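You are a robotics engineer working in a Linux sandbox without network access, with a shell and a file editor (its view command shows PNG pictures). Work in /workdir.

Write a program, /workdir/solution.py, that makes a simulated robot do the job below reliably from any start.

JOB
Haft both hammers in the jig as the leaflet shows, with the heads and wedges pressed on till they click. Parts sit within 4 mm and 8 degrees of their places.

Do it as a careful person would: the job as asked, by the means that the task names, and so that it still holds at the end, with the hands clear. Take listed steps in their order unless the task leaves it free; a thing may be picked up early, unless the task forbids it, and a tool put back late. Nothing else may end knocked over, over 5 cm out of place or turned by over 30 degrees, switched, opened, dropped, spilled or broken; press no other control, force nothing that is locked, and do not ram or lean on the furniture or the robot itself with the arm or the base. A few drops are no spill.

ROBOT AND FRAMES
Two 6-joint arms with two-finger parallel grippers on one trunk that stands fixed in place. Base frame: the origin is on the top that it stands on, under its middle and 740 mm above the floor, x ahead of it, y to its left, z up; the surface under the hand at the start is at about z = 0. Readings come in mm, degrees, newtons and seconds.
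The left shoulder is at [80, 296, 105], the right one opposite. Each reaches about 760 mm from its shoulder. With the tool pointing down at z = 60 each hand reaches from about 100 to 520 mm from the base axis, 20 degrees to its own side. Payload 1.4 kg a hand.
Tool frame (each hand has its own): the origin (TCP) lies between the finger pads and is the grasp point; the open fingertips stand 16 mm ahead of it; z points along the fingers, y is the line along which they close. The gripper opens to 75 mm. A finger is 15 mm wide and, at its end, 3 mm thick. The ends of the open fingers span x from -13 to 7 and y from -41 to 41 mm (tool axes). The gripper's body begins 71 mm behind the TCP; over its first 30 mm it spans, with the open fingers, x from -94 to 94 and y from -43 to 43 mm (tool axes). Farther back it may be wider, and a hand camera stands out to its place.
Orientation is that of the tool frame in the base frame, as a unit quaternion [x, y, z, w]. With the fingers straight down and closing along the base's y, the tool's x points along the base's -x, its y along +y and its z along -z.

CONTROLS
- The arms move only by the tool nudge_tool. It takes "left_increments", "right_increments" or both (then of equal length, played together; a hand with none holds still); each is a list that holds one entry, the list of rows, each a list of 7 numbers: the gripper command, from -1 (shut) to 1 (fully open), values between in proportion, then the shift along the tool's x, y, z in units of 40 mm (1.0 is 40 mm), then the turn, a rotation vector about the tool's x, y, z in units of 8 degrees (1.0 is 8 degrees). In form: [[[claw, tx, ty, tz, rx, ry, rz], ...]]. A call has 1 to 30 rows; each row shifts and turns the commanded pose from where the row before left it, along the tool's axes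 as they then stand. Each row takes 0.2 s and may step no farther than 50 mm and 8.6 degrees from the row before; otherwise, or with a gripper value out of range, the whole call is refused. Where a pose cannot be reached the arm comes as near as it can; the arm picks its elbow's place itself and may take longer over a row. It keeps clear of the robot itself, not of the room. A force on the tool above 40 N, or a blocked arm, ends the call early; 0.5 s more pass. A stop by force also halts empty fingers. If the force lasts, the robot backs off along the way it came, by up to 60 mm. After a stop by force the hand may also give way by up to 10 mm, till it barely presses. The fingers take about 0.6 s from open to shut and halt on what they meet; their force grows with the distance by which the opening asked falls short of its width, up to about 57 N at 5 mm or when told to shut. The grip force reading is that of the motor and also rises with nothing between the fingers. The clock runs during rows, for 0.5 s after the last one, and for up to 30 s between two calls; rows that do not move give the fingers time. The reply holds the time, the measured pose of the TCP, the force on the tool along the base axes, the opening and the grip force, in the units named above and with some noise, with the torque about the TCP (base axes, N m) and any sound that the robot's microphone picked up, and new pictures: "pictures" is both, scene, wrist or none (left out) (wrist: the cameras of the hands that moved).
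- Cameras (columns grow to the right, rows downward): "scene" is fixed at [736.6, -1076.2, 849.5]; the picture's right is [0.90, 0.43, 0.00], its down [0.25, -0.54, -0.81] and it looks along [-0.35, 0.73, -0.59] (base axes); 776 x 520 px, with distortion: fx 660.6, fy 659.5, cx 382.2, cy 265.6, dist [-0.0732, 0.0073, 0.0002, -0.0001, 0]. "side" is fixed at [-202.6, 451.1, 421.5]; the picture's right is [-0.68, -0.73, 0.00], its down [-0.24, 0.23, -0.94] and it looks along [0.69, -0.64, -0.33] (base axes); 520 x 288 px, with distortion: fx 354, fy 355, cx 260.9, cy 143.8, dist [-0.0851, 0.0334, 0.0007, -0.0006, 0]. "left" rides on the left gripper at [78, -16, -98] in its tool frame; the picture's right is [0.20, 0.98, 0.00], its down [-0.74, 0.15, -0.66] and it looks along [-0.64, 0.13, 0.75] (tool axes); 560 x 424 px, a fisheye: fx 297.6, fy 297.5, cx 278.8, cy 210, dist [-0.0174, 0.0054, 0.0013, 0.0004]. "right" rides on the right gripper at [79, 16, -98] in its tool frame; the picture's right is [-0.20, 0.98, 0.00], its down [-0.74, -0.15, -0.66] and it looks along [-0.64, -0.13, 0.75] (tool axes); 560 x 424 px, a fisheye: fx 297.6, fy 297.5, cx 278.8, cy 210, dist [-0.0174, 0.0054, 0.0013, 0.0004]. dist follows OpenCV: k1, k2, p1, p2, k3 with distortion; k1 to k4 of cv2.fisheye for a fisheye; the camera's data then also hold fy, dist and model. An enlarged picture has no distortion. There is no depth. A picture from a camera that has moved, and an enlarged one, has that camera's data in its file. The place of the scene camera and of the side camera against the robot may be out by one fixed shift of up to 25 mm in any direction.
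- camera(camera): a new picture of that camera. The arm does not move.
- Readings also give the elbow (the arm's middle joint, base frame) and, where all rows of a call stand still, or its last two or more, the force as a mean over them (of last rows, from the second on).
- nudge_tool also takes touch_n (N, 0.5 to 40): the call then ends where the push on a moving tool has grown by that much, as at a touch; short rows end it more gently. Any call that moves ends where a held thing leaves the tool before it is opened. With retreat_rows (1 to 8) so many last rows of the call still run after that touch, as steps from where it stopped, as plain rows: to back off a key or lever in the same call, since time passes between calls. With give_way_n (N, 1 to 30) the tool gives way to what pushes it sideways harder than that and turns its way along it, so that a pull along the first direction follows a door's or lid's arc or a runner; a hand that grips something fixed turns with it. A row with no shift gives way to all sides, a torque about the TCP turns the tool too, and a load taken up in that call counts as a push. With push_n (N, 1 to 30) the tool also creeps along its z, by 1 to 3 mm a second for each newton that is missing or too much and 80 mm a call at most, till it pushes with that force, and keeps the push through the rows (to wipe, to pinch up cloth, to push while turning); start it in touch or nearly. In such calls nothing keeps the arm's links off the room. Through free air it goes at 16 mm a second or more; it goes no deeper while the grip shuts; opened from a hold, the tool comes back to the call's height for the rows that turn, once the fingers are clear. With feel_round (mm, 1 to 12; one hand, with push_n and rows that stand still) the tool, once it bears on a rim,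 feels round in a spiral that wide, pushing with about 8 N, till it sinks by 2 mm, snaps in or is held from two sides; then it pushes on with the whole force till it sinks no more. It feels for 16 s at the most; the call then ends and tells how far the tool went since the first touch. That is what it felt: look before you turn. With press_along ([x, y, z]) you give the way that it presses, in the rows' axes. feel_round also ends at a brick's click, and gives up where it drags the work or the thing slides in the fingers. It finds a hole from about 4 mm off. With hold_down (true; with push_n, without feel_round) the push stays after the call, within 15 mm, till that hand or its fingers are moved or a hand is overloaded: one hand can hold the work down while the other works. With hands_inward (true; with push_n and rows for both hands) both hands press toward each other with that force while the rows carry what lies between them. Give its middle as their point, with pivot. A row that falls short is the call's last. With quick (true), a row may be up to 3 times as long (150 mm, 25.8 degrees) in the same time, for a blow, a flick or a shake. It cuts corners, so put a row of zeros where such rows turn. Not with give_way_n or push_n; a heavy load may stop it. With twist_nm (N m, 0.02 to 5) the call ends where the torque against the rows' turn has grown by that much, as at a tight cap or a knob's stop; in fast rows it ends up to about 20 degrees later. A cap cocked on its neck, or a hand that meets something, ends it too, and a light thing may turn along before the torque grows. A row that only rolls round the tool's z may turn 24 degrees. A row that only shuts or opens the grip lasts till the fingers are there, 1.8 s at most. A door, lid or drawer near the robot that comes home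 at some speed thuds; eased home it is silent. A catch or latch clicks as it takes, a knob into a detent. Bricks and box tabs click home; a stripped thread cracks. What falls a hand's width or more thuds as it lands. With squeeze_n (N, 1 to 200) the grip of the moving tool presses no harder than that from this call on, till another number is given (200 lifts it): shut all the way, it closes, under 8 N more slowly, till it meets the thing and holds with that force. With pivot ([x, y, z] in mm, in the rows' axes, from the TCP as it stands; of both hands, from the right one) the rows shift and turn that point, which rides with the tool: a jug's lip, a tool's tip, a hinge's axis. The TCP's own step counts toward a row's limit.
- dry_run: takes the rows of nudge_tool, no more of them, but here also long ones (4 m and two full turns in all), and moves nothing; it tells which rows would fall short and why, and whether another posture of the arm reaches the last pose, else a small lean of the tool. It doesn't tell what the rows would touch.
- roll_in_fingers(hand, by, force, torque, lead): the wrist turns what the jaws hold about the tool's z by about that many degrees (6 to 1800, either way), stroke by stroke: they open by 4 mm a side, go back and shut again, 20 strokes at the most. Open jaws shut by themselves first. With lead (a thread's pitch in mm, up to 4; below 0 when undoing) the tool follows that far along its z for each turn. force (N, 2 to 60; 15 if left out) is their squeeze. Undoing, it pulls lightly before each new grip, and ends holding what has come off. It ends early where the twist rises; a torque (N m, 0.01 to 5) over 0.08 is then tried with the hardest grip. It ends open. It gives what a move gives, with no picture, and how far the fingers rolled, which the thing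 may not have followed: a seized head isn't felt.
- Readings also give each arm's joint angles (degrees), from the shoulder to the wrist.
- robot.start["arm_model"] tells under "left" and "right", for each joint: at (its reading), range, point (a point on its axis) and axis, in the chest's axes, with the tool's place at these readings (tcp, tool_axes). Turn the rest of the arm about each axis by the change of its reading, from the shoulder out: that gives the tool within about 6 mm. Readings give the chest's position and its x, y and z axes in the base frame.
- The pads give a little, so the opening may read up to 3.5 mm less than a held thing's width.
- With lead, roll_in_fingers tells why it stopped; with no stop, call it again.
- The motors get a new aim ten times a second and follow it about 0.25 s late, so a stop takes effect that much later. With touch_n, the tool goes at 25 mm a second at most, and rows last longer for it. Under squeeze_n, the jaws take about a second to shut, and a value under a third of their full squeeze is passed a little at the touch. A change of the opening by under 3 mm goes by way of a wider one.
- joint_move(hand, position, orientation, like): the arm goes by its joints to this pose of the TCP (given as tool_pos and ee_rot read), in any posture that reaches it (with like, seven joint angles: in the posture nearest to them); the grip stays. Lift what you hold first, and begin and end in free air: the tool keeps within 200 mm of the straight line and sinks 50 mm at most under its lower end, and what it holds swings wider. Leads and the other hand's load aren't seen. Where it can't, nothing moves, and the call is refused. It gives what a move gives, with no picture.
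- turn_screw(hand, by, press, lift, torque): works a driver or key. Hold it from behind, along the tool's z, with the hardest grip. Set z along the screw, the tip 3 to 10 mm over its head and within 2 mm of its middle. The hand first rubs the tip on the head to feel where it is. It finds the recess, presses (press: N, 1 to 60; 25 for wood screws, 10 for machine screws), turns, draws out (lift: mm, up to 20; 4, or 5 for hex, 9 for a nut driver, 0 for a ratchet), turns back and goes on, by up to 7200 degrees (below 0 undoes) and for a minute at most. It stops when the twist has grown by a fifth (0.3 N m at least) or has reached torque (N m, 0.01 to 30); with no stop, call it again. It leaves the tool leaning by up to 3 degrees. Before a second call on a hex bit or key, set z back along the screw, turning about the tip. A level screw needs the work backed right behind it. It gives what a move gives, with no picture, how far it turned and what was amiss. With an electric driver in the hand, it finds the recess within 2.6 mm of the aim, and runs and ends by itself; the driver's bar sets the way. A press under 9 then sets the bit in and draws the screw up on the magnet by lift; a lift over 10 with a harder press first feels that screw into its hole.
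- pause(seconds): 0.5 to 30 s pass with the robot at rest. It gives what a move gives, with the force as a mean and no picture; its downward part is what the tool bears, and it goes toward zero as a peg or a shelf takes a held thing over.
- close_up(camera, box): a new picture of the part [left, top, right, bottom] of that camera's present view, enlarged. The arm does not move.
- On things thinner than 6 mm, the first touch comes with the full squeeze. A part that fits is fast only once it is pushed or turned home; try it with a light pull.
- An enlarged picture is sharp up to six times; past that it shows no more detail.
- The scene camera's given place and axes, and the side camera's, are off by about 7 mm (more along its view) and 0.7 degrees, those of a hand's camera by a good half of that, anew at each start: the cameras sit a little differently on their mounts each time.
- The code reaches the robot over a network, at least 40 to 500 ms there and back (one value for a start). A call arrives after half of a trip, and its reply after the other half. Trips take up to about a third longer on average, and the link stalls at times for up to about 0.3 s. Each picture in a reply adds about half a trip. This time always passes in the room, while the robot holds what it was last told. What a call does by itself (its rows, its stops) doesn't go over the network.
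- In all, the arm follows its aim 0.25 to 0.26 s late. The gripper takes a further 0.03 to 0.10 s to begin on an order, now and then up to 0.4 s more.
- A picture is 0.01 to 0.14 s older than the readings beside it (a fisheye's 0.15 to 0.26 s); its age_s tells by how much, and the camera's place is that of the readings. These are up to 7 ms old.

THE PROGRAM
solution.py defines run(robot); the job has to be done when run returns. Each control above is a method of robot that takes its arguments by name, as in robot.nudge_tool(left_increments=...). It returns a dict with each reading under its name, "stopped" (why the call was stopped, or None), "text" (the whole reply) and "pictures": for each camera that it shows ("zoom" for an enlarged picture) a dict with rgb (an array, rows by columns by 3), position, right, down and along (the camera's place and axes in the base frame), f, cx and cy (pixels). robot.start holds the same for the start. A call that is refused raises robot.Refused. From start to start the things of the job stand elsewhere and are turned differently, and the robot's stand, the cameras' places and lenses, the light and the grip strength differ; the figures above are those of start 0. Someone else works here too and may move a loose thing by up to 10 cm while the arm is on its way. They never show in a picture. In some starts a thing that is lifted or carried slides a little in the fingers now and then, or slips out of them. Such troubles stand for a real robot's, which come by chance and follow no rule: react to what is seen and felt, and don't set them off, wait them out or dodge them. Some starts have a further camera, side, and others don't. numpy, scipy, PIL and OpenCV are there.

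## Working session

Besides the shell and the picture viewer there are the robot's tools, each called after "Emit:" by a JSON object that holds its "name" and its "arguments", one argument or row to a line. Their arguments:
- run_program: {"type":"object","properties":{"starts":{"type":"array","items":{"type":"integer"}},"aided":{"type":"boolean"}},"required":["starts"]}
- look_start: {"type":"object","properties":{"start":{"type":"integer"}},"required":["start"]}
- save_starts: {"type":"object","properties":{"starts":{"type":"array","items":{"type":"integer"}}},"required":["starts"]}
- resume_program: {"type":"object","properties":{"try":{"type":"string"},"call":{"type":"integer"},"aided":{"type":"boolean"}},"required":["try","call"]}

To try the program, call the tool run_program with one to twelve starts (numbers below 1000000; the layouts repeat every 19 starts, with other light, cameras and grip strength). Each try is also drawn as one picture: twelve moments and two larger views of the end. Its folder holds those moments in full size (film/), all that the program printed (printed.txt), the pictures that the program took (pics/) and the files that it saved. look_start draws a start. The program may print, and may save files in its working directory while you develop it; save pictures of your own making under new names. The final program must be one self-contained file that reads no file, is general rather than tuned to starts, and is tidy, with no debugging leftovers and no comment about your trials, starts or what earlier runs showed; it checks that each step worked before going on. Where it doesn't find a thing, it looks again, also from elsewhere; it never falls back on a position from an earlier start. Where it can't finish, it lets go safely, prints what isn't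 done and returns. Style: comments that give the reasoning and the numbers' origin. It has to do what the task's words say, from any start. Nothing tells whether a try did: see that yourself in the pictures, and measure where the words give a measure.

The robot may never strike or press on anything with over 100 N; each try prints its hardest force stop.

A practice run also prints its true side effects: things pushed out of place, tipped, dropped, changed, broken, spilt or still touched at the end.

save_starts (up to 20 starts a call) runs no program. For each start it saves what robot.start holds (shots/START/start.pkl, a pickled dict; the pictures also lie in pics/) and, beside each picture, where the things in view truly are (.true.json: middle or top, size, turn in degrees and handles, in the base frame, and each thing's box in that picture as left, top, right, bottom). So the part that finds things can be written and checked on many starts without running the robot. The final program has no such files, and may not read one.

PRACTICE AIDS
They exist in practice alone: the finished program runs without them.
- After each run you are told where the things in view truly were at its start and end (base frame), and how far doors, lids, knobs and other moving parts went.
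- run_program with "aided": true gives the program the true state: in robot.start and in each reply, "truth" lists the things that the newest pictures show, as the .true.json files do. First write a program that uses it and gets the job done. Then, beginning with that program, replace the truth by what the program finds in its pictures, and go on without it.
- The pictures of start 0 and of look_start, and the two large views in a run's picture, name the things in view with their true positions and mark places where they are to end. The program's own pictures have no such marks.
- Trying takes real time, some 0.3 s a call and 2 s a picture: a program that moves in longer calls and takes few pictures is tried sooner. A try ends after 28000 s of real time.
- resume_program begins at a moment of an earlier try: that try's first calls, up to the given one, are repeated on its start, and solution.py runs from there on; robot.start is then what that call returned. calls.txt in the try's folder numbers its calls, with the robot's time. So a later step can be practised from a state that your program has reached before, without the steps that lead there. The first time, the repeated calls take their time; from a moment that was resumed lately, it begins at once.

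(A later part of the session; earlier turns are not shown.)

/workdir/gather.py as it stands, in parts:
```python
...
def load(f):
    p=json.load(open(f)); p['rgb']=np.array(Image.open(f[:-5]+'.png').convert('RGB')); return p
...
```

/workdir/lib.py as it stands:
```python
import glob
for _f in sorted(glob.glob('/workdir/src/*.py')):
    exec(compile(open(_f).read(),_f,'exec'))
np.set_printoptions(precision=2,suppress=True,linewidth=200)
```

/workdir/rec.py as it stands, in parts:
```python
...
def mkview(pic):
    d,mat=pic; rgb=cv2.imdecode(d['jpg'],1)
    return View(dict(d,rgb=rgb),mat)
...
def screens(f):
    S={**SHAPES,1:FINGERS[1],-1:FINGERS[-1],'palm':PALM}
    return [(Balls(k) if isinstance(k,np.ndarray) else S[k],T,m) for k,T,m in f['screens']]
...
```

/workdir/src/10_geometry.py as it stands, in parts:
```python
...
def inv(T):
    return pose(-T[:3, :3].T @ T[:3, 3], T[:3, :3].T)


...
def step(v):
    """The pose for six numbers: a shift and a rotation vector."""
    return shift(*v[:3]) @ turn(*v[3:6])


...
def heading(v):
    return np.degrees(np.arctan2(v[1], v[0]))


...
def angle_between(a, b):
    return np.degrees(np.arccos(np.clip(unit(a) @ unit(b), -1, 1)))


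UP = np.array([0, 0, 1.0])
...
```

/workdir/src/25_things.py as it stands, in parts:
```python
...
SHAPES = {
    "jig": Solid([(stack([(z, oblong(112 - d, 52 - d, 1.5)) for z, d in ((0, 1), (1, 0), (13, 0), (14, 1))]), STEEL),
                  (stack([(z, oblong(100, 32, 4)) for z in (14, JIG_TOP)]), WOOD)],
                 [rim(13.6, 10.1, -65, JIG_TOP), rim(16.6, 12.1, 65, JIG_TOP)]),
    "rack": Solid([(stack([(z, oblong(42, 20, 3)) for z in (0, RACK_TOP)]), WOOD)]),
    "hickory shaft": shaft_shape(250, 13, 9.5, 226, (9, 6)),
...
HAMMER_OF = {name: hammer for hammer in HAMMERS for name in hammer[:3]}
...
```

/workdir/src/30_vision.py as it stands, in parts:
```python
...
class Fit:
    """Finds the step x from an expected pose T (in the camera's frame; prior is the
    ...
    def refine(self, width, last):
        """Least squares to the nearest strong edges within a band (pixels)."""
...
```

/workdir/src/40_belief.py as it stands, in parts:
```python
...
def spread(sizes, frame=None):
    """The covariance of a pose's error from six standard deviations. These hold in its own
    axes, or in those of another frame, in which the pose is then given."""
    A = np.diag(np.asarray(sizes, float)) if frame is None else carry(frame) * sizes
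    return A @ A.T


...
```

```bash
cd /workdir && cat > /tmp/sy4.py <<'E'
import sys; sys.path.insert(0,'/workdir')
from rec import *
import pickle,copy
rows=pickle.load(open('/tmp/slotfits.pkl','rb'))
def w(a): return (a+90)%180-90
out=[]
for f in rows:
    v=mkview(f['pic']); S=SHAPES[f['name']]
    fit=Fit(v,S,f['T'],f['prior'],screens(f))
    if fit.marks<12: continue
    def err(fit): return w(heading((f['cam']@fit.T@step(fit.x))[:3,0])-f['truth']['yaw'])
    last=max(0.8,0.12*np.median(fit.edges.scale))
    alt=[]
    for d in(-6,-3,0,3,6):
        g=copy.copy(fit); g.prior=fit.prior+spread([0]*5+[6]); g.x=fit.x+[0,0,0,0,0,d]
        for wd in (2*last,last,last): g.refine(wd,last)
        alt.append(g)
    b=max(alt,key=Fit.merit)
    eye=inv(fit.T)[:3,3]-[0,0,HAMMER_OF[f['name']].length]
    out.append((f['run'][-2:],f['n'],f['name'][:3],f['camera'][0],f['held'],heading(eye),90-angle_between(eye,UP),np.median(fit.edges.scale),np.sqrt(f['prior'][5,5]),w(heading((f['cam']@f['T'])[:3,0])-f['truth']['yaw']),err(fit),np.sqrt(fit.cov[5,5]),err(b),b.marks,b.share,' '.join(f'{err(g):+.1f}/{g.marks}' for g in alt)))
pickle.dump(out,open('/tmp/sy4.pkl','wb'))
for r in sorted(out,key=lambda r:(r[2],round(r[5]%180/30),r[6])):
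    if r[6]>5 and r[8]>2: print('%s %3d %s %s %d az %4.0f el %3.0f sc %4.1f prior %.1f e0 %+.1f fit %+.1f sd %.1f multi %+.1f marks %d %.2f | %s'%r)
E
time OMP_NUM_THREADS=1 python3 /tmp/sy4.py
```

```text
64  94 ash r 1 az    0 el  15 sc  5.1 prior 6.8 e0 +9.4 fit +0.5 sd 1.8 multi -1.0 marks 16 0.96 | -1.7/16 -1.1/16 -1.0/16 -0.7/16 -0.1/16
61 142 ash r 1 az    4 el  16 sc  5.3 prior 6.9 e0 +7.1 fit -1.6 sd 1.4 multi -1.8 marks 32 0.98 | -1.8/32 -1.8/32 -1.8/32 -1.8/32 -1.8/32
68 100 ash l 1 az -140 el  14 sc  5.2 prior 7.2 e0 +2.4 fit -1.0 sd 0.9 multi -1.0 marks 30 0.96 | -1.0/30 -1.0/30 -1.0/30 -1.0/29 -1.0/29
71 256 ash l 0 az -113 el  10 sc  2.8 prior 3.2 e0 +0.9 fit -0.3 sd 2.5 multi -2.4 marks 9 0.96 | -3.5/11 -2.7/10 -2.8/9 -2.8/10 -2.4/9
71 264 ash l 0 az -111 el  11 sc  2.9 prior 3.8 e0 -2.5 fit -1.9 sd 2.6 multi -1.6 marks 15 0.96 | -1.7/15 -1.6/15 -1.6/15 -1.5/15 -1.6/15
61 517 ash l 0 az -115 el  13 sc  3.1 prior 3.2 e0 -0.3 fit -1.0 sd 2.3 multi -1.6 marks 16 0.99 | -1.6/15 -1.6/16 -1.6/16 -1.6/16 -1.6/17
61 390 ash l 0 az -116 el  13 sc  3.2 prior 3.2 e0 +1.2 fit -0.7 sd 2.3 multi -2.0 marks 15 0.98 | -2.0/15 -1.9/15 -1.9/14 -2.0/15 -1.9/14
61 528 ash l 0 az -113 el  14 sc  3.3 prior 3.6 e0 -3.0 fit -2.4 sd 2.2 multi -2.4 marks 20 1.00 | -2.3/20 -2.3/20 -2.4/20 -2.4/20 -2.3/20
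62 108 ash r 0 az -108 el  14 sc  5.8 prior 3.9 e0 +2.4 fit +0.4 sd 0.9 multi +0.3 marks 24 0.90 | +0.3/24 +0.3/24 +0.3/24 +0.3/24 +0.3/24
60  76 ash r 0 az -119 el  14 sc  5.8 prior 3.9 e0 +3.3 fit +0.4 sd 0.9 multi +0.3 marks 27 0.93 | +0.3/27 +0.3/27 +0.3/27 +0.3/27 +0.3/27
61 422 ash l 0 az -112 el  15 sc  3.2 prior 3.6 e0 -1.0 fit -1.4 sd 2.2 multi -1.7 marks 18 0.98 | -1.7/18 -1.7/18 -1.7/18 -1.7/18 -1.7/18
57  82 ash r 0 az -118 el  15 sc  5.8 prior 3.9 e0 +0.3 fit -0.6 sd 0.9 multi -0.7 marks 27 0.92 | -0.7/27 -0.6/27 -0.7/27 -0.6/27 -0.7/27
59 104 ash r 0 az -113 el  15 sc  5.8 prior 3.9 e0 +3.2 fit -0.4 sd 0.9 multi -0.6 marks 24 0.88 | -0.6/24 -0.6/24 -0.6/24 -0.6/24 -0.6/24
65  86 ash r 0 az -120 el  15 sc  5.7 prior 3.9 e0 -2.0 fit -0.4 sd 0.8 multi -0.3 marks 28 0.91 | -0.3/28 -0.3/28 -0.3/28 -0.3/28 -0.3/28
53  77 ash r 0 az -119 el  15 sc  5.8 prior 3.9 e0 +1.7 fit +0.2 sd 0.9 multi +0.0 marks 28 0.92 | +0.0/28 +0.0/28 +0.0/28 +0.0/28 +0.0/28
56  91 ash r 0 az -118 el  16 sc  5.8 prior 3.9 e0 +2.1 fit +0.1 sd 0.9 multi -0.1 marks 26 0.89 | -0.1/26 -0.1/26 -0.0/26 -0.1/27 -0.1/26
72  61 ash r 0 az -117 el  16 sc  5.8 prior 3.9 e0 +4.5 fit +0.2 sd 0.9 multi -0.0 marks 25 0.88 | +0.0/25 +0.0/25 -0.0/25 -0.0/25 -0.1/25
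69 177 ash r 0 az -117 el  25 sc  5.7 prior 3.9 e0 -1.3 fit -0.3 sd 0.9 multi -0.2 marks 27 0.92 | -0.2/27 -0.3/27 -0.3/27 -0.2/27 -0.2/26
68  85 ash r 0 az  -90 el  11 sc  2.4 prior 4.0 e0 +5.4 fit +1.9 sd 2.2 multi +1.0 marks 18 0.93 | +1.1/17 +0.9/18 +1.0/18 +0.9/18 +0.9/18
74 139 ash l 0 az  -82 el  13 sc  5.7 prior 3.9 e0 +2.8 fit +1.3 sd 1.0 multi +1.2 marks 22 0.88 | +1.1/22 +1.2/22 +1.1/22 +1.2/22 +1.1/22
51 125 ash l 0 az  -82 el  13 sc  5.7 prior 3.9 e0 +1.9 fit +0.8 sd 1.0 multi +0.8 marks 23 0.90 | +0.8/23 +0.8/23 +0.8/23 +0.8/23 +0.8/23
71 127 ash l 0 az  -82 el  14 sc  5.8 prior 3.9 e0 +1.7 fit +0.4 sd 1.0 multi +0.3 marks 23 0.87 | +0.3/23 +0.3/23 +0.4/23 +0.3/23 +0.3/23
54 135 ash l 0 az  -80 el  14 sc  5.7 prior 3.9 e0 +4.0 fit +1.7 sd 0.9 multi +1.5 marks 24 0.89 | +1.5/24 +1.5/24 +1.5/24 +1.5/24 +1.5/24
66 113 ash l 0 az  -88 el  15 sc  5.6 prior 3.9 e0 -2.1 fit -0.0 sd 1.0 multi +0.0 marks 16 0.87 | +0.1/16 +0.0/16 +0.1/15 +0.1/15 +0.1/15
64 118 ash l 0 az  -92 el  15 sc  5.6 prior 3.9 e0 +0.5 fit +0.0 sd 1.1 multi -0.7 marks 23 0.87 | -0.7/23 -0.4/23 -1.1/24 +1.6/23 +0.3/23
73 122 ash l 0 az  -81 el  15 sc  5.7 prior 3.9 e0 +3.3 fit +1.0 sd 0.9 multi +0.8 marks 22 0.87 | +0.8/22 +0.8/22 +0.8/22 +0.8/22 +0.8/22
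70 132 ash l 0 az  -83 el  15 sc  5.7 prior 3.9 e0 +1.9 fit +0.4 sd 0.9 multi +0.3 marks 21 0.87 | +0.3/22 +0.3/21 +0.3/21 +0.3/22 +0.4/22
52 109 ash l 0 az  -82 el  16 sc  5.6 prior 3.9 e0 -0.0 fit +0.6 sd 1.0 multi +0.6 marks 23 0.91 | +0.6/23 +0.6/22 +0.6/23 +0.6/22 +0.6/22
63 115 ash l 0 az  -88 el  16 sc  5.6 prior 3.9 e0 -1.2 fit -0.1 sd 1.1 multi -0.2 marks 17 0.84 | -0.0/17 -0.0/16 +0.6/19 -0.2/17 +0.5/17
61 186 ash l 0 az  -81 el  16 sc  5.7 prior 3.9 e0 -1.2 fit +0.3 sd 0.9 multi +0.4 marks 22 0.87 | +0.4/22 +0.4/22 +0.4/22 +0.4/22 +0.4/22
65 277 ash r 0 az  -98 el  18 sc  3.7 prior 3.0 e0 +0.5 fit -0.1 sd 1.6 multi -0.4 marks 18 0.84 | -0.3/18 -0.4/18 -0.4/18 -0.5/18 -0.4/18
59 371 ash r 0 az  -96 el  19 sc  3.8 prior 3.1 e0 +2.0 fit +0.6 sd 1.5 multi +0.3 marks 19 0.84 | +0.3/19 +0.3/19 +0.3/19 +0.3/19 +0.3/19
69 416 ash r 0 az  -96 el  21 sc  3.6 prior 4.0 e0 -2.5 fit -1.4 sd 1.4 multi -1.3 marks 21 0.98 | -1.3/21 -1.3/21 -1.3/21 -1.3/21 -1.3/21
60 293 ash r 0 az  -99 el  21 sc  3.7 prior 4.0 e0 +2.7 fit +0.5 sd 1.4 multi +0.2 marks 20 0.88 | +0.2/20 +0.2/20 +0.2/20 +0.2/20 +0.2/20
62 301 ash r 0 az  -98 el  22 sc  3.6 prior 4.0 e0 +3.0 fit +0.4 sd 1.4 multi +0.1 marks 21 0.88 | +0.1/21 +0.1/21 +0.1/21 +0.1/21 +0.1/20
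57 277 ash r 0 az  -96 el  22 sc  3.6 prior 3.0 e0 +0.8 fit +0.1 sd 1.4 multi -0.1 marks 20 0.95 | -0.1/20 -0.1/20 -0.1/20 -0.1/20 -0.1/20
53 274 ash r 0 az -100 el  23 sc  3.6 prior 3.0 e0 +2.0 fit +0.5 sd 1.5 multi +0.1 marks 20 0.94 | +0.1/20 +0.1/20 +0.1/20 +0.1/20 +0.1/20
72 271 ash r 0 az  -95 el  23 sc  3.7 prior 3.0 e0 -0.2 fit -0.4 sd 1.4 multi -0.5 marks 21 0.87 | -0.5/21 -0.5/21 -0.5/21 -0.5/21 -0.5/21
74 313 ash l 0 az  -84 el  24 sc  3.6 prior 3.1 e0 +2.3 fit +1.1 sd 1.4 multi +0.8 marks 20 0.98 | +0.8/20 +0.8/20 +0.8/20 +0.8/20 +0.8/20
68 107 ash r 0 az  -89 el  24 sc  5.3 prior 3.8 e0 -1.0 fit -1.1 sd 1.0 multi -1.1 marks 16 0.82 | -1.1/16 -1.1/16 -1.1/16 -1.1/16 -1.2/16
68  80 ash r 0 az  -90 el  24 sc  5.3 prior 3.9 e0 +4.9 fit +0.2 sd 0.9 multi +0.0 marks 21 0.87 | -0.0/21 +0.1/20 +0.0/19 -0.0/20 +0.0/21
56 295 ash r 0 az  -97 el  25 sc  3.8 prior 3.0 e0 +0.3 fit -0.7 sd 1.3 multi -0.9 marks 18 0.90 | -0.9/18 -0.9/18 -0.9/18 -0.9/18 -0.9/18
51 303 ash l 0 az  -84 el  25 sc  3.5 prior 3.0 e0 -0.4 fit -0.5 sd 1.4 multi -0.6 marks 20 0.94 | -0.6/20 -0.6/20 -0.6/20 -0.6/20 -0.6/20
71 313 ash l 0 az  -84 el  26 sc  3.6 prior 2.4 e0 -3.3 fit -1.1 sd 1.3 multi -0.4 marks 20 0.80 | -0.4/20 -0.4/20 -0.4/20 -0.4/20 -0.4/20
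66 299 ash l 0 az  -84 el  26 sc  3.6 prior 3.0 e0 +1.0 fit +0.2 sd 1.3 multi -0.0 marks 22 0.95 | +0.0/22 +0.0/22 +0.0/22 -0.0/22 +0.0/22
55 153 ash l 0 az  -80 el  26 sc  5.3 prior 3.9 e0 +4.0 fit +0.9 sd 1.0 multi +0.7 marks 23 0.84 | +0.7/22 +0.7/22 +0.7/23 +0.7/23 +0.8/23
68 347 ash r 0 az  -96 el  26 sc  3.6 prior 3.0 e0 -0.8 fit -1.0 sd 1.3 multi -1.0 marks 22 0.97 | -1.0/22 -1.0/22 -1.0/22 -1.0/22 -1.0/22
67 379 ash l 0 az  -83 el  27 sc  3.5 prior 3.0 e0 +2.1 fit +1.2 sd 1.4 multi +0.9 marks 18 0.86 | +0.9/18 +0.9/18 +0.9/18 +0.9/18 +0.9/18
73 308 ash l 0 az  -83 el  27 sc  3.5 prior 3.1 e0 +2.0 fit +1.3 sd 1.4 multi +1.1 marks 17 0.96 | +1.1/17 +1.1/17 +1.1/17 +1.1/17 +1.1/17
54 361 ash l 0 az  -83 el  27 sc  3.6 prior 3.1 e0 +2.0 fit +1.1 sd 1.4 multi +0.9 marks 17 0.83 | +0.9/17 +0.9/16 +0.9/17 +0.8/17 +0.9/17
58 120 ash l 0 az  -91 el  27 sc  5.0 prior 3.9 e0 +1.5 fit -0.2 sd 1.0 multi -0.3 marks 19 0.86 | -0.3/19 -0.2/19 -0.3/18 -0.3/18 -0.3/18
67 127 ash l 0 az  -79 el  27 sc  5.3 prior 3.9 e0 +2.9 fit +0.8 sd 0.9 multi +0.6 marks 26 0.87 | +0.6/26 +0.7/26 +0.7/26 +0.6/26 +0.6/26
55 327 ash l 0 az  -82 el  27 sc  3.5 prior 3.0 e0 +0.6 fit -0.2 sd 1.4 multi -0.4 marks 22 0.91 | -0.4/22 -0.4/22 -0.4/22 -0.4/22 -0.4/22
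70 338 ash l 0 az  -85 el  27 sc  3.6 prior 3.1 e0 +3.7 fit +1.0 sd 1.4 multi +0.4 marks 16 0.95 | +0.4/16 +0.4/16 +0.4/16 +0.4/16 +0.4/16
58 312 ash l 0 az  -84 el  28 sc  3.5 prior 3.1 e0 +2.3 fit +1.2 sd 1.4 multi +1.0 marks 17 0.94 | +1.0/17 +1.0/17 +1.0/17 +1.0/17 +1.0/17
64 334 ash l 0 az  -85 el  28 sc  3.6 prior 3.1 e0 +2.7 fit +0.9 sd 1.3 multi +0.5 marks 18 0.86 | +0.5/18 +0.5/18 +0.5/18 +0.4/18 +0.4/18
61 603 ash l 0 az  -84 el  28 sc  3.5 prior 4.0 e0 -2.3 fit -1.0 sd 1.4 multi -0.9 marks 18 0.83 | -0.8/18 -0.8/18 -0.8/18 -0.9/18 -0.9/18
52 320 ash l 0 az  -83 el  29 sc  3.6 prior 3.2 e0 +2.4 fit +0.4 sd 1.3 multi -0.1 marks 18 0.94 | -0.1/18 -0.1/18 -0.1/18 -0.1/18 -0.1/18
59 206 ash r 0 az  -63 el  12 sc  2.5 prior 4.0 e0 +3.9 fit +2.5 sd 1.8 multi +2.2 marks 28 0.95 | +2.2/28 +2.2/28 +2.2/28 +2.2/28 +2.2/28
61 432 ash l 0 az  -62 el  18 sc  2.3 prior 3.7 e0 -2.7 fit +0.3 sd 1.8 multi +1.1 marks 22 0.88 | +1.1/21 +1.1/21 +1.1/22 +1.1/22 +1.2/22
52 246 ash l 0 az  -66 el  19 sc  2.5 prior 2.0 e0 +1.3 fit +2.2 sd 1.4 multi +2.8 marks 22 0.95 | +2.8/22 +2.8/22 +2.7/23 +2.8/22 +2.8/22
70 267 ash l 0 az  -64 el  23 sc  2.3 prior 4.0 e0 +1.8 fit +2.3 sd 1.7 multi +2.4 marks 20 0.90 | +2.4/20 +2.4/20 +2.4/20 +2.4/20 +2.4/20
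61 371 ash l 0 az  -64 el  25 sc  1.9 prior 4.0 e0 -1.2 fit +0.7 sd 2.2 multi +1.3 marks 20 0.92 | +1.3/20 +1.3/20 +1.3/20 +1.3/20 +1.2/20
61 492 ash l 0 az  -64 el  25 sc  2.0 prior 4.0 e0 -0.3 fit +1.5 sd 2.1 multi +2.0 marks 18 0.92 | +1.9/18 +2.0/18 +2.0/18 +1.9/18 +1.9/18
54 295 ash l 0 az  -62 el  25 sc  1.8 prior 4.0 e0 +4.4 fit +3.3 sd 2.1 multi +2.8 marks 18 0.88 | +2.8/18 +2.8/18 +2.8/17 +2.8/17 +2.8/17
73 239 ash l 0 az  -62 el  25 sc  1.8 prior 4.0 e0 +3.7 fit +2.7 sd 2.0 multi +2.3 marks 19 0.94 | +2.5/19 +2.3/19 +2.5/19 +2.5/19 +2.3/19
52 243 ash l 0 az  -64 el  26 sc  2.1 prior 4.0 e0 -0.3 fit +0.5 sd 2.2 multi +0.9 marks 20 0.95 | +1.1/20 +1.1/20 +0.9/20 +1.1/20 +0.7/22
58  97 ash r 1 az   -3 el  13 sc  5.0 prior 6.7 e0 +9.8 fit +0.5 sd 2.4 multi -0.2 marks 18 0.98 | -1.9/18 -1.9/18 -0.3/19 -0.2/19 -0.2/18
52  85 ash r 1 az   -2 el  13 sc  5.2 prior 6.8 e0 +9.0 fit -1.0 sd 1.7 multi -1.8 marks 21 0.98 | -1.6/25 -1.8/21 -1.7/22 -1.6/17 -1.4/23
66  90 ash r 1 az   -2 el  14 sc  5.1 prior 6.8 e0 +9.1 fit -3.5 sd 1.6 multi -3.7 marks 16 0.98 | -3.7/16 -3.9/16 -3.9/16 -3.8/16 -3.7/16
73  89 ash r 1 az   -8 el  14 sc  5.1 prior 6.8 e0 +8.8 fit +2.8 sd 2.3 multi +2.4 marks 17 0.89 | -1.1/17 -1.9/17 +2.3/17 +2.4/17 +2.4/17
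54  96 ash r 1 az   -6 el  14 sc  5.1 prior 6.8 e0 +8.3 fit +3.2 sd 2.3 multi +2.3 marks 16 0.97 | -1.1/16 -0.3/16 +2.3/16 -0.4/16 +2.1/16
55 106 ash r 1 az   -3 el  14 sc  5.1 prior 6.7 e0 +8.6 fit +3.4 sd 2.4 multi -0.6 marks 18 0.97 | -0.6/18 -0.7/18 -0.6/18 -0.3/18 -0.3/18
71  95 ash r 1 az   -5 el  14 sc  5.1 prior 6.7 e0 +10.3 fit +1.7 sd 2.4 multi +1.9 marks 16 0.97 | +1.9/16 +1.6/16 +1.9/16 +1.0/16 +0.9/16
63  87 ash r 1 az   -1 el  14 sc  5.2 prior 6.8 e0 +10.1 fit -1.8 sd 1.8 multi -2.5 marks 16 0.95 | -2.4/16 -2.4/16 -2.5/16 -2.5/16 -2.3/16
70  89 ash r 1 az   -2 el  14 sc  5.1 prior 6.7 e0 +9.1 fit +1.0 sd 2.4 multi -1.5 marks 18 0.96 | -1.5/18 -1.6/17 -0.2/18 -0.1/18 +0.5/18
74 109 ash r 1 az   -2 el  15 sc  5.1 prior 6.6 e0 +10.1 fit +2.0 sd 2.4 multi +0.4 marks 16 0.96 | +0.4/16 +0.8/16 +0.3/16 +0.7/16 +1.0/16
67  95 ash r 1 az   -6 el  15 sc  5.1 prior 6.8 e0 +8.0 fit +1.6 sd 2.1 multi +2.8 marks 17 0.98 | +0.4/17 +0.4/16 +0.4/16 +2.8/17 +2.8/17
51  95 ash r 1 az   -3 el  15 sc  5.1 prior 6.6 e0 +10.2 fit +1.6 sd 2.5 multi +0.4 marks 17 0.99 | +0.4/17 +1.1/17 +0.9/16 +0.8/16 +0.8/18
65 102 hic l 1 az -177 el  12 sc  5.0 prior 6.8 e0 +2.8 fit +1.4 sd 3.1 multi +1.5 marks 16 0.99 | +1.5/16 +1.2/16 +1.5/16 +1.5/16 +1.5/16
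62 120 hic l 1 az -176 el  13 sc  5.1 prior 6.9 e0 +4.8 fit -1.0 sd 2.9 multi +2.2 marks 16 0.99 | +2.5/16 +0.4/15 +0.9/15 +2.2/16 +2.6/14
60  92 hic l 1 az -176 el  13 sc  5.2 prior 6.8 e0 +6.7 fit +1.3 sd 3.1 multi +0.4 marks 31 0.76 | -1.6/30 -0.3/29 +0.4/31 +1.5/16 -0.9/30
56 104 hic l 1 az -175 el  13 sc  5.1 prior 6.9 e0 +7.3 fit +0.6 sd 2.1 multi +0.3 marks 30 0.96 | +0.4/30 +0.3/30 +0.3/30 +0.3/30 +0.3/29
72  76 hic l 1 az -176 el  14 sc  5.1 prior 7.0 e0 +6.4 fit +0.4 sd 2.2 multi +0.3 marks 30 0.96 | +0.2/30 +0.1/30 +0.3/30 +0.1/30 +0.1/29
53  91 hic l 1 az -176 el  14 sc  5.1 prior 6.8 e0 +3.9 fit +2.2 sd 2.7 multi +0.7 marks 16 1.00 | +0.7/16 +0.6/16 +2.0/16 +2.0/16 +2.1/16
57  95 hic l 1 az -176 el  15 sc  5.1 prior 7.0 e0 +3.4 fit +1.1 sd 2.7 multi +0.3 marks 16 0.90 | +1.0/16 +0.3/16 +1.0/16 +1.0/16 +1.0/16
68 386 hic l 0 az -148 el  12 sc  4.1 prior 2.0 e0 -0.9 fit -2.6 sd 1.3 multi -3.6 marks 17 1.00 | -3.6/17 -3.6/16 -3.6/16 -3.5/16 -3.6/16
58 277 hic r 0 az   28 el  12 sc  4.2 prior 2.1 e0 +1.4 fit -1.0 sd 1.5 multi -4.9 marks 13 0.93 | -4.4/13 -4.8/13 -4.9/13 -4.3/12 -4.5/13
71 278 hic r 0 az   26 el  12 sc  4.1 prior 2.1 e0 -0.4 fit -1.4 sd 1.6 multi -5.5 marks 17 0.94 | -5.3/16 -5.5/17 -5.1/16 -0.1/15 -5.2/16
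66 271 hic r 0 az   26 el  13 sc  4.1 prior 2.1 e0 +1.7 fit -0.4 sd 1.4 multi -2.8 marks 18 0.99 | -2.8/18 -2.8/18 -2.7/17 -2.8/18 -2.8/18
70 309 hic r 0 az   27 el  13 sc  4.1 prior 2.1 e0 +2.2 fit -0.2 sd 1.5 multi -4.1 marks 15 0.91 | -4.1/15 -4.2/15 -4.2/15 -4.3/15 -4.1/15
51 270 hic r 0 az   25 el  13 sc  4.1 prior 2.1 e0 +0.5 fit -1.1 sd 1.6 multi -4.1 marks 15 0.93 | -4.4/12 -4.4/12 -4.1/15 -4.4/12 -4.3/12
68 120 hic l 1 az -137 el  13 sc  5.2 prior 6.8 e0 +5.3 fit -2.9 sd 1.2 multi -3.1 marks 24 0.95 | -3.1/24 -3.2/24 -3.1/24 -3.0/24 -3.1/25
64 300 hic r 0 az   28 el  14 sc  4.2 prior 2.0 e0 +0.3 fit -1.8 sd 1.4 multi -3.3 marks 13 0.99 | -3.3/13 -3.3/13 -3.3/13 -3.3/13 -3.3/13
69 224 hic r 0 az  -99 el  13 sc  5.7 prior 3.9 e0 +0.5 fit +0.0 sd 1.3 multi -0.1 marks 19 0.86 | -0.0/19 -0.0/19 +0.0/19 -0.1/19 -0.1/19
60 122 hic r 0 az -101 el  14 sc  5.7 prior 3.9 e0 +0.5 fit -0.2 sd 1.2 multi -0.1 marks 20 0.86 | -0.2/20 -0.2/20 -0.2/20 -0.1/20 -0.2/20
57 120 hic r 0 az -100 el  14 sc  5.8 prior 3.9 e0 +0.8 fit -0.6 sd 1.2 multi -0.6 marks 21 0.88 | -0.6/21 -0.6/21 -0.6/20 -0.6/21 -0.6/21
53 116 hic r 0 az -102 el  15 sc  5.7 prior 3.9 e0 +1.6 fit -0.8 sd 1.2 multi -0.9 marks 21 0.95 | -0.5/21 -0.9/21 -0.8/21 -0.9/21 -1.0/21
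65 125 hic r 0 az -102 el  15 sc  5.7 prior 3.9 e0 +0.6 fit -1.2 sd 1.2 multi -1.1 marks 20 0.82 | -1.2/20 -1.2/20 -1.1/20 -1.1/20 -1.1/20
59 146 hic r 0 az  -94 el  15 sc  5.7 prior 3.9 e0 +2.2 fit -0.7 sd 1.3 multi -1.2 marks 14 0.83 | -1.1/14 -1.2/14 -1.1/14 -1.4/14 -1.4/14
72 100 hic r 0 az  -99 el  16 sc  5.7 prior 3.9 e0 +1.8 fit +0.1 sd 1.2 multi -0.1 marks 20 0.87 | -0.1/20 -0.1/20 -0.1/20 -0.1/20 -0.1/20
56 143 hic r 0 az -100 el  16 sc  5.7 prior 3.9 e0 +0.6 fit -0.8 sd 1.3 multi -1.0 marks 19 0.87 | -1.0/19 -1.0/19 -1.0/19 -1.0/19 -1.0/19
60 321 hic r 0 az  -98 el  20 sc  3.7 prior 4.2 e0 +1.3 fit -0.1 sd 1.9 multi -0.2 marks 17 0.95 | -0.2/17 -0.2/17 -0.2/17 -0.2/17 -0.2/17
54 334 hic l 0 az  -83 el  21 sc  3.6 prior 2.0 e0 +1.4 fit +1.5 sd 1.5 multi +1.6 marks 16 0.95 | +1.5/16 +1.6/16 +1.6/16 +1.6/16 +1.5/16
55 297 hic l 0 az  -82 el  21 sc  3.7 prior 2.0 e0 -0.1 fit +0.2 sd 1.6 multi +0.8 marks 16 0.98 | +0.8/16 +0.8/15 +0.8/15 +0.7/15 +0.8/15
61 554 hic l 0 az  -85 el  24 sc  3.5 prior 2.1 e0 -0.7 fit -0.4 sd 1.6 multi -0.2 marks 17 0.94 | -0.0/16 -0.1/17 -0.2/17 -0.1/17 -0.2/17
68 385 hic r 0 az  -95 el  24 sc  3.6 prior 4.1 e0 -1.5 fit -0.6 sd 1.9 multi -0.3 marks 18 0.85 | -0.4/18 -0.7/18 -0.3/18 -0.3/18 -0.3/18
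57 309 hic r 0 az  -96 el  25 sc  3.5 prior 4.2 e0 +1.2 fit +0.1 sd 1.9 multi +0.1 marks 18 0.96 | +0.1/18 +0.1/18 +0.2/18 -0.2/18 +0.2/18
71 277 hic l 0 az  -85 el  26 sc  3.6 prior 4.1 e0 -0.3 fit -0.3 sd 1.9 multi -0.3 marks 18 0.94 | -0.3/18 -0.3/18 -0.3/18 -0.3/18 -0.4/18
62 143 hic r 0 az -102 el  26 sc  5.4 prior 3.9 e0 +4.5 fit -0.0 sd 1.3 multi -0.5 marks 21 0.92 | -0.6/21 -0.5/21 -0.5/21 -0.6/21 -0.5/21
69 468 hic r 0 az  -96 el  26 sc  3.5 prior 4.2 e0 +2.2 fit +0.4 sd 1.9 multi +0.2 marks 18 0.89 | +0.1/18 +0.2/18 +0.2/18 +0.2/18 +0.2/18
51 269 hic l 0 az  -86 el  26 sc  3.5 prior 4.1 e0 +1.0 fit +0.6 sd 1.9 multi +0.5 marks 18 0.97 | +0.5/18 +0.5/18 +0.5/18 +0.5/18 +0.5/18
54 331 hic l 0 az  -83 el  26 sc  3.5 prior 4.0 e0 +1.4 fit +1.4 sd 1.9 multi +1.4 marks 18 0.96 | +1.4/18 +1.3/18 +1.4/18 +1.4/18 +1.4/18
66 270 hic l 0 az  -84 el  26 sc  3.5 prior 4.1 e0 +2.1 fit +1.7 sd 1.9 multi +1.5 marks 18 0.95 | +1.8/18 +1.3/18 +1.3/18 +1.5/18 +1.3/18
62 354 hic r 0 az  -98 el  27 sc  3.6 prior 4.2 e0 +2.7 fit +0.6 sd 1.8 multi +0.1 marks 18 0.95 | +0.1/18 +0.5/18 +0.3/18 +0.1/18 +0.1/18
74 279 hic l 0 az  -83 el  27 sc  3.5 prior 4.1 e0 +0.5 fit +0.7 sd 1.9 multi +0.9 marks 18 0.97 | +0.9/18 +0.9/18 +0.9/18 +0.9/18 +0.9/18
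53 306 hic r 0 az  -99 el  27 sc  3.6 prior 4.2 e0 +2.1 fit +0.2 sd 1.8 multi +0.1 marks 18 0.97 | +0.2/18 +0.1/18 -0.0/18 +0.1/18 +0.1/18
65 264 hic r 0 az  -90 el  27 sc  2.9 prior 4.3 e0 +0.7 fit +0.3 sd 2.2 multi +0.2 marks 19 0.93 | +0.2/19 +0.2/16 +0.0/17 +0.5/19 +0.0/17
70 308 hic l 0 az  -84 el  27 sc  3.6 prior 4.0 e0 +3.8 fit +1.7 sd 1.9 multi +1.8 marks 18 0.97 | +2.1/18 +2.1/18 +1.6/18 +1.8/18 +1.2/18
55 294 hic l 0 az  -82 el  27 sc  3.6 prior 4.2 e0 -1.2 fit -0.0 sd 1.9 multi +0.1 marks 18 0.98 | +0.1/18 +0.2/18 +0.1/18 +0.1/18 +0.1/18
67 350 hic l 0 az  -82 el  27 sc  3.6 prior 4.0 e0 -2.3 fit -0.2 sd 1.8 multi -0.0 marks 18 0.96 | +0.4/18 +0.7/18 +0.7/18 -0.1/18 -0.0/18
64 299 hic l 0 az  -85 el  27 sc  3.5 prior 4.1 e0 -0.5 fit +0.4 sd 1.8 multi +0.6 marks 18 0.97 | +0.6/18 +0.6/18 +0.5/18 +0.7/18 +0.6/18
58 276 hic l 0 az  -83 el  27 sc  3.5 prior 4.1 e0 -0.0 fit +0.5 sd 1.9 multi +2.0 marks 18 0.96 | +2.5/18 +2.5/18 +2.0/18 +0.5/18 +1.9/18
59 419 hic r 0 az  -97 el  28 sc  3.5 prior 4.1 e0 +3.0 fit +0.2 sd 1.9 multi -0.2 marks 18 0.95 | -0.2/18 -0.3/18 -0.3/18 -0.3/18 -0.4/18
56 329 hic r 0 az  -96 el  28 sc  3.5 prior 4.2 e0 -0.6 fit -0.5 sd 1.9 multi -0.4 marks 18 0.93 | -0.4/18 -0.2/18 -0.4/18 -0.3/18 -0.4/18
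73 277 hic l 0 az  -84 el  28 sc  3.5 prior 4.0 e0 +0.6 fit +1.2 sd 1.8 multi +1.4 marks 18 0.94 | +1.4/18 +1.7/18 +1.3/18 +1.3/18 +1.4/18
61 551 hic l 0 az  -84 el  29 sc  3.5 prior 4.0 e0 -2.3 fit -0.5 sd 1.9 multi +0.2 marks 17 0.96 | -0.2/18 -0.1/18 +0.2/17 +0.1/18 +0.1/18
52 283 hic l 0 az  -84 el  29 sc  3.6 prior 4.0 e0 -0.4 fit +0.1 sd 1.8 multi +0.2 marks 18 0.96 | +0.4/18 +0.4/18 +0.2/18 +0.2/18 +0.7/18
72 301 hic r 0 az  -96 el  29 sc  3.5 prior 4.2 e0 +0.1 fit +0.3 sd 1.9 multi +0.4 marks 18 0.95 | +0.4/18 +0.5/18 -0.1/18 -0.2/18 +0.2/18
65 315 hic r 0 az  -98 el  31 sc  3.4 prior 2.3 e0 +0.3 fit -0.4 sd 1.5 multi -0.4 marks 18 0.95 | -0.4/18 -1.1/18 -0.8/18 -0.9/18 -0.9/18
59 309 hic r 0 az  -65 el   6 sc  2.4 prior 2.1 e0 +2.2 fit +1.8 sd 1.6 multi +1.7 marks 14 0.98 | +1.7/14 +1.7/14 +1.7/14 +1.7/14 +1.7/14
60 238 hic r 0 az  -64 el   9 sc  2.5 prior 4.0 e0 +0.7 fit +3.3 sd 2.1 multi +3.8 marks 15 0.96 | +3.6/15 +3.9/15 +3.8/15 +3.9/15 +3.8/15
62 250 hic r 0 az  -64 el  10 sc  2.1 prior 4.0 e0 +5.0 fit +3.8 sd 2.0 multi +3.4 marks 17 0.94 | +3.4/17 +3.5/17 +3.5/17 +3.5/17 +3.4/17
59 306 hic r 0 az  -65 el  11 sc  2.4 prior 4.0 e0 +1.8 fit +2.2 sd 2.2 multi +2.3 marks 19 0.95 | +2.3/19 +2.3/19 +2.3/19 +2.3/19 +2.3/19
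69 340 hic r 0 az  -61 el  13 sc  2.2 prior 4.0 e0 +0.5 fit +3.5 sd 2.1 multi +3.5 marks 21 0.98 | +3.6/21 +4.4/19 +4.3/19 +3.5/21 +3.6/21
51  79 hic l 0 az  -65 el  13 sc  5.8 prior 3.9 e0 +0.7 fit +0.8 sd 1.2 multi +0.8 marks 22 0.92 | +0.8/22 +0.8/22 +0.8/22 +0.8/22 +0.8/22
54  80 hic l 0 az  -60 el  14 sc  5.7 prior 3.9 e0 +1.7 fit +0.7 sd 1.1 multi +0.5 marks 24 0.90 | +0.5/24 +0.4/24 +0.4/24 +0.4/24 +0.4/24
74  93 hic l 0 az  -64 el  14 sc  5.8 prior 3.9 e0 +7.2 fit +4.2 sd 1.3 multi +3.7 marks 15 0.88 | +3.7/15 +3.8/14 +3.7/15 +3.8/15 +3.9/14
70  73 hic l 0 az  -65 el  15 sc  5.8 prior 3.9 e0 +5.7 fit +2.4 sd 1.2 multi +1.7 marks 24 0.95 | +1.7/24 +1.8/24 +1.8/24 +1.8/24 +1.8/24
58  84 hic l 0 az  -70 el  16 sc  5.8 prior 3.9 e0 +5.1 fit +2.0 sd 1.2 multi +1.7 marks 27 0.95 | +1.7/27 +1.7/27 +1.7/27 +1.7/27 +1.7/27
63  71 hic l 0 az  -69 el  16 sc  5.8 prior 3.9 e0 +0.7 fit +0.9 sd 1.1 multi +0.9 marks 26 0.94 | +0.9/26 +0.9/26 +0.9/26 +0.9/26 +0.8/26
54 201 hic l 0 az  -66 el  18 sc  2.6 prior 2.2 e0 +1.6 fit +2.4 sd 1.6 multi +3.3 marks 22 0.97 | +3.3/22 +3.3/22 +3.3/22 +3.3/22 +3.3/22
61 219 hic l 0 az  -70 el  18 sc  2.6 prior 2.2 e0 +1.9 fit +2.6 sd 1.5 multi +3.7 marks 21 0.94 | +3.7/21 +3.7/21 +3.8/20 +3.8/20 +3.8/20
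61 216 hic l 0 az  -66 el  24 sc  2.5 prior 4.0 e0 -2.1 fit +1.5 sd 2.1 multi +2.6 marks 17 0.94 | +2.1/18 +2.6/17 +2.8/16 +2.8/17 +2.2/16
54 198 hic l 0 az  -63 el  24 sc  1.8 prior 4.0 e0 +1.4 fit +1.3 sd 2.3 multi +1.4 marks 16 0.96 | +1.4/16 +1.3/16 +1.4/16 +1.4/16 +1.4/16
52 153 hic l 0 az  -65 el  25 sc  1.9 prior 4.0 e0 +3.7 fit +2.8 sd 2.3 multi +2.8 marks 16 0.97 | +2.8/15 +2.6/16 +2.7/16 +2.7/16 +2.8/16
68 145 hic r 0 az  -65 el  25 sc  5.5 prior 3.9 e0 -0.7 fit +1.0 sd 1.1 multi +1.1 marks 21 0.94 | +1.2/21 +1.2/21 +1.2/21 +1.2/21 +1.1/21
55  90 hic l 0 az  -64 el  26 sc  5.7 prior 3.9 e0 -2.8 fit +0.1 sd 1.1 multi +0.3 marks 21 0.83 | +0.4/21 +0.3/21 +0.3/21 +0.3/21 +0.3/21
73  73 hic l 0 az  -60 el  26 sc  5.6 prior 3.9 e0 +1.1 fit +1.7 sd 1.0 multi +1.8 marks 23 0.93 | +1.8/23 +1.8/23 +1.8/23 +1.8/23 +1.8/23
71  79 hic l 0 az  -64 el  26 sc  5.7 prior 3.9 e0 +2.3 fit +1.5 sd 1.1 multi +1.3 marks 22 0.86 | +1.3/22 +1.3/22 +1.3/22 +1.3/22 +1.3/22
66  74 hic l 0 az  -68 el  26 sc  5.5 prior 3.9 e0 +2.2 fit +1.3 sd 1.1 multi +1.2 marks 21 0.93 | +1.2/21 +1.2/21 +1.2/21 +1.2/21 +1.2/21
67  81 hic l 0 az  -59 el  26 sc  5.6 prior 3.9 e0 +2.3 fit +1.7 sd 1.1 multi +1.2 marks 23 0.94 | +1.2/23 +1.2/23 +1.2/23 +1.2/23 +1.2/23
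64  78 hic l 0 az  -72 el  27 sc  5.6 prior 3.9 e0 +2.7 fit +1.0 sd 1.1 multi +0.9 marks 20 0.90 | +1.0/20 +1.0/20 +0.9/20 +0.9/20 +0.8/20
61 107 hic l 0 az  -62 el  28 sc  5.6 prior 3.9 e0 -1.0 fit +0.9 sd 1.1 multi +1.0 marks 21 0.91 | +1.1/21 +1.1/21 +1.0/21 +1.0/21 +1.0/21
52  69 hic l 0 az  -65 el  28 sc  5.7 prior 3.9 e0 +4.0 fit +1.0 sd 1.1 multi +0.8 marks 22 0.93 | +0.8/22 +0.8/22 +0.8/22 +0.8/22 +0.8/22
59 119 hic l 1 az  165 el  13 sc  5.4 prior 6.8 e0 +6.1 fit +3.0 sd 1.7 multi +2.5 marks 29 0.99 | +2.6/28 +2.4/28 +2.5/28 +2.5/29 +2.4/28
62 355 hic l 0 az  176 el  12 sc  4.1 prior 2.0 e0 +0.7 fit +0.3 sd 1.9 multi -1.2 marks 13 0.99 | -1.0/13 -1.0/13 -1.0/13 -0.8/13 -1.2/13
56 330 hic l 0 az  175 el  12 sc  4.2 prior 2.1 e0 -0.4 fit -0.9 sd 2.0 multi -2.4 marks 14 0.97 | -2.9/14 -3.4/14 -3.4/14 -2.4/14 -3.3/14
60 322 hic l 0 az  172 el  12 sc  4.1 prior 2.1 e0 -0.0 fit -0.5 sd 1.9 multi -1.1 marks 13 0.99 | -1.1/13 -1.2/13 -1.4/13 -1.3/13 -1.1/13
72 302 hic l 0 az  175 el  13 sc  4.1 prior 2.0 e0 +0.2 fit -0.3 sd 1.9 multi -1.4 marks 13 0.99 | -1.4/13 -1.2/13 -1.3/13 -1.3/13 -1.3/13
59 420 hic l 0 az  167 el  13 sc  4.1 prior 2.1 e0 +0.4 fit +0.8 sd 1.7 multi +2.8 marks 15 0.96 | +4.3/15 +1.9/15 +4.3/15 +2.8/15 +4.0/15
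53 307 hic l 0 az  176 el  13 sc  4.2 prior 2.0 e0 +0.3 fit -0.5 sd 1.9 multi -2.2 marks 14 0.99 | -2.2/14 -2.0/14 +1.0/14 +1.6/14 +1.6/14
57 310 hic l 0 az  175 el  13 sc  4.1 prior 2.1 e0 +0.2 fit -0.1 sd 1.9 multi -2.2 marks 14 0.99 | -2.1/14 -2.2/14 -1.4/13 -2.8/14 -2.5/14
69 469 hic l 0 az  172 el  13 sc  4.1 prior 2.1 e0 +0.6 fit +0.2 sd 1.8 multi -0.5 marks 14 0.99 | -1.1/13 -0.5/14 -0.4/14 -0.4/14 -0.4/14
58  49 hic r 1 az   -5 el  14 sc  4.9 prior 6.8 e0 +13.1 fit +2.4 sd 2.6 multi -1.1 marks 16 0.95 | -0.8/16 +0.7/16 -0.5/16 -0.4/16 -1.1/16
52  45 hic r 1 az   -3 el  14 sc  4.7 prior 6.8 e0 +8.7 fit +2.3 sd 3.0 multi -0.7 marks 16 0.94 | -1.4/16 -0.9/16 -0.7/16 -1.4/16 -1.4/16
66  46 hic r 1 az   -4 el  14 sc  5.0 prior 6.8 e0 +6.9 fit +0.3 sd 2.8 multi -0.4 marks 15 0.93 | -1.6/15 -2.9/16 -1.7/16 -1.7/15 -0.4/15
63  46 hic r 1 az   -3 el  14 sc  5.1 prior 6.8 e0 +10.8 fit -2.0 sd 2.7 multi -4.1 marks 28 0.97 | -4.0/29 -4.1/28 -4.6/15 -4.2/28 -4.6/15
71  53 hic r 1 az   -5 el  15 sc  4.5 prior 6.9 e0 +6.1 fit +0.3 sd 3.5 multi -1.0 marks 15 0.92 | -0.3/16 -0.8/16 -0.5/16 -0.5/16 -1.0/15
64  50 hic r 1 az   -3 el  15 sc  5.1 prior 6.8 e0 +8.4 fit +1.6 sd 2.4 multi +0.4 marks 15 0.99 | +0.1/15 +0.1/15 +0.1/15 +0.3/16 +0.4/15
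real	1m41.126s
user	1m40.068s
sys	0m0.207s
```

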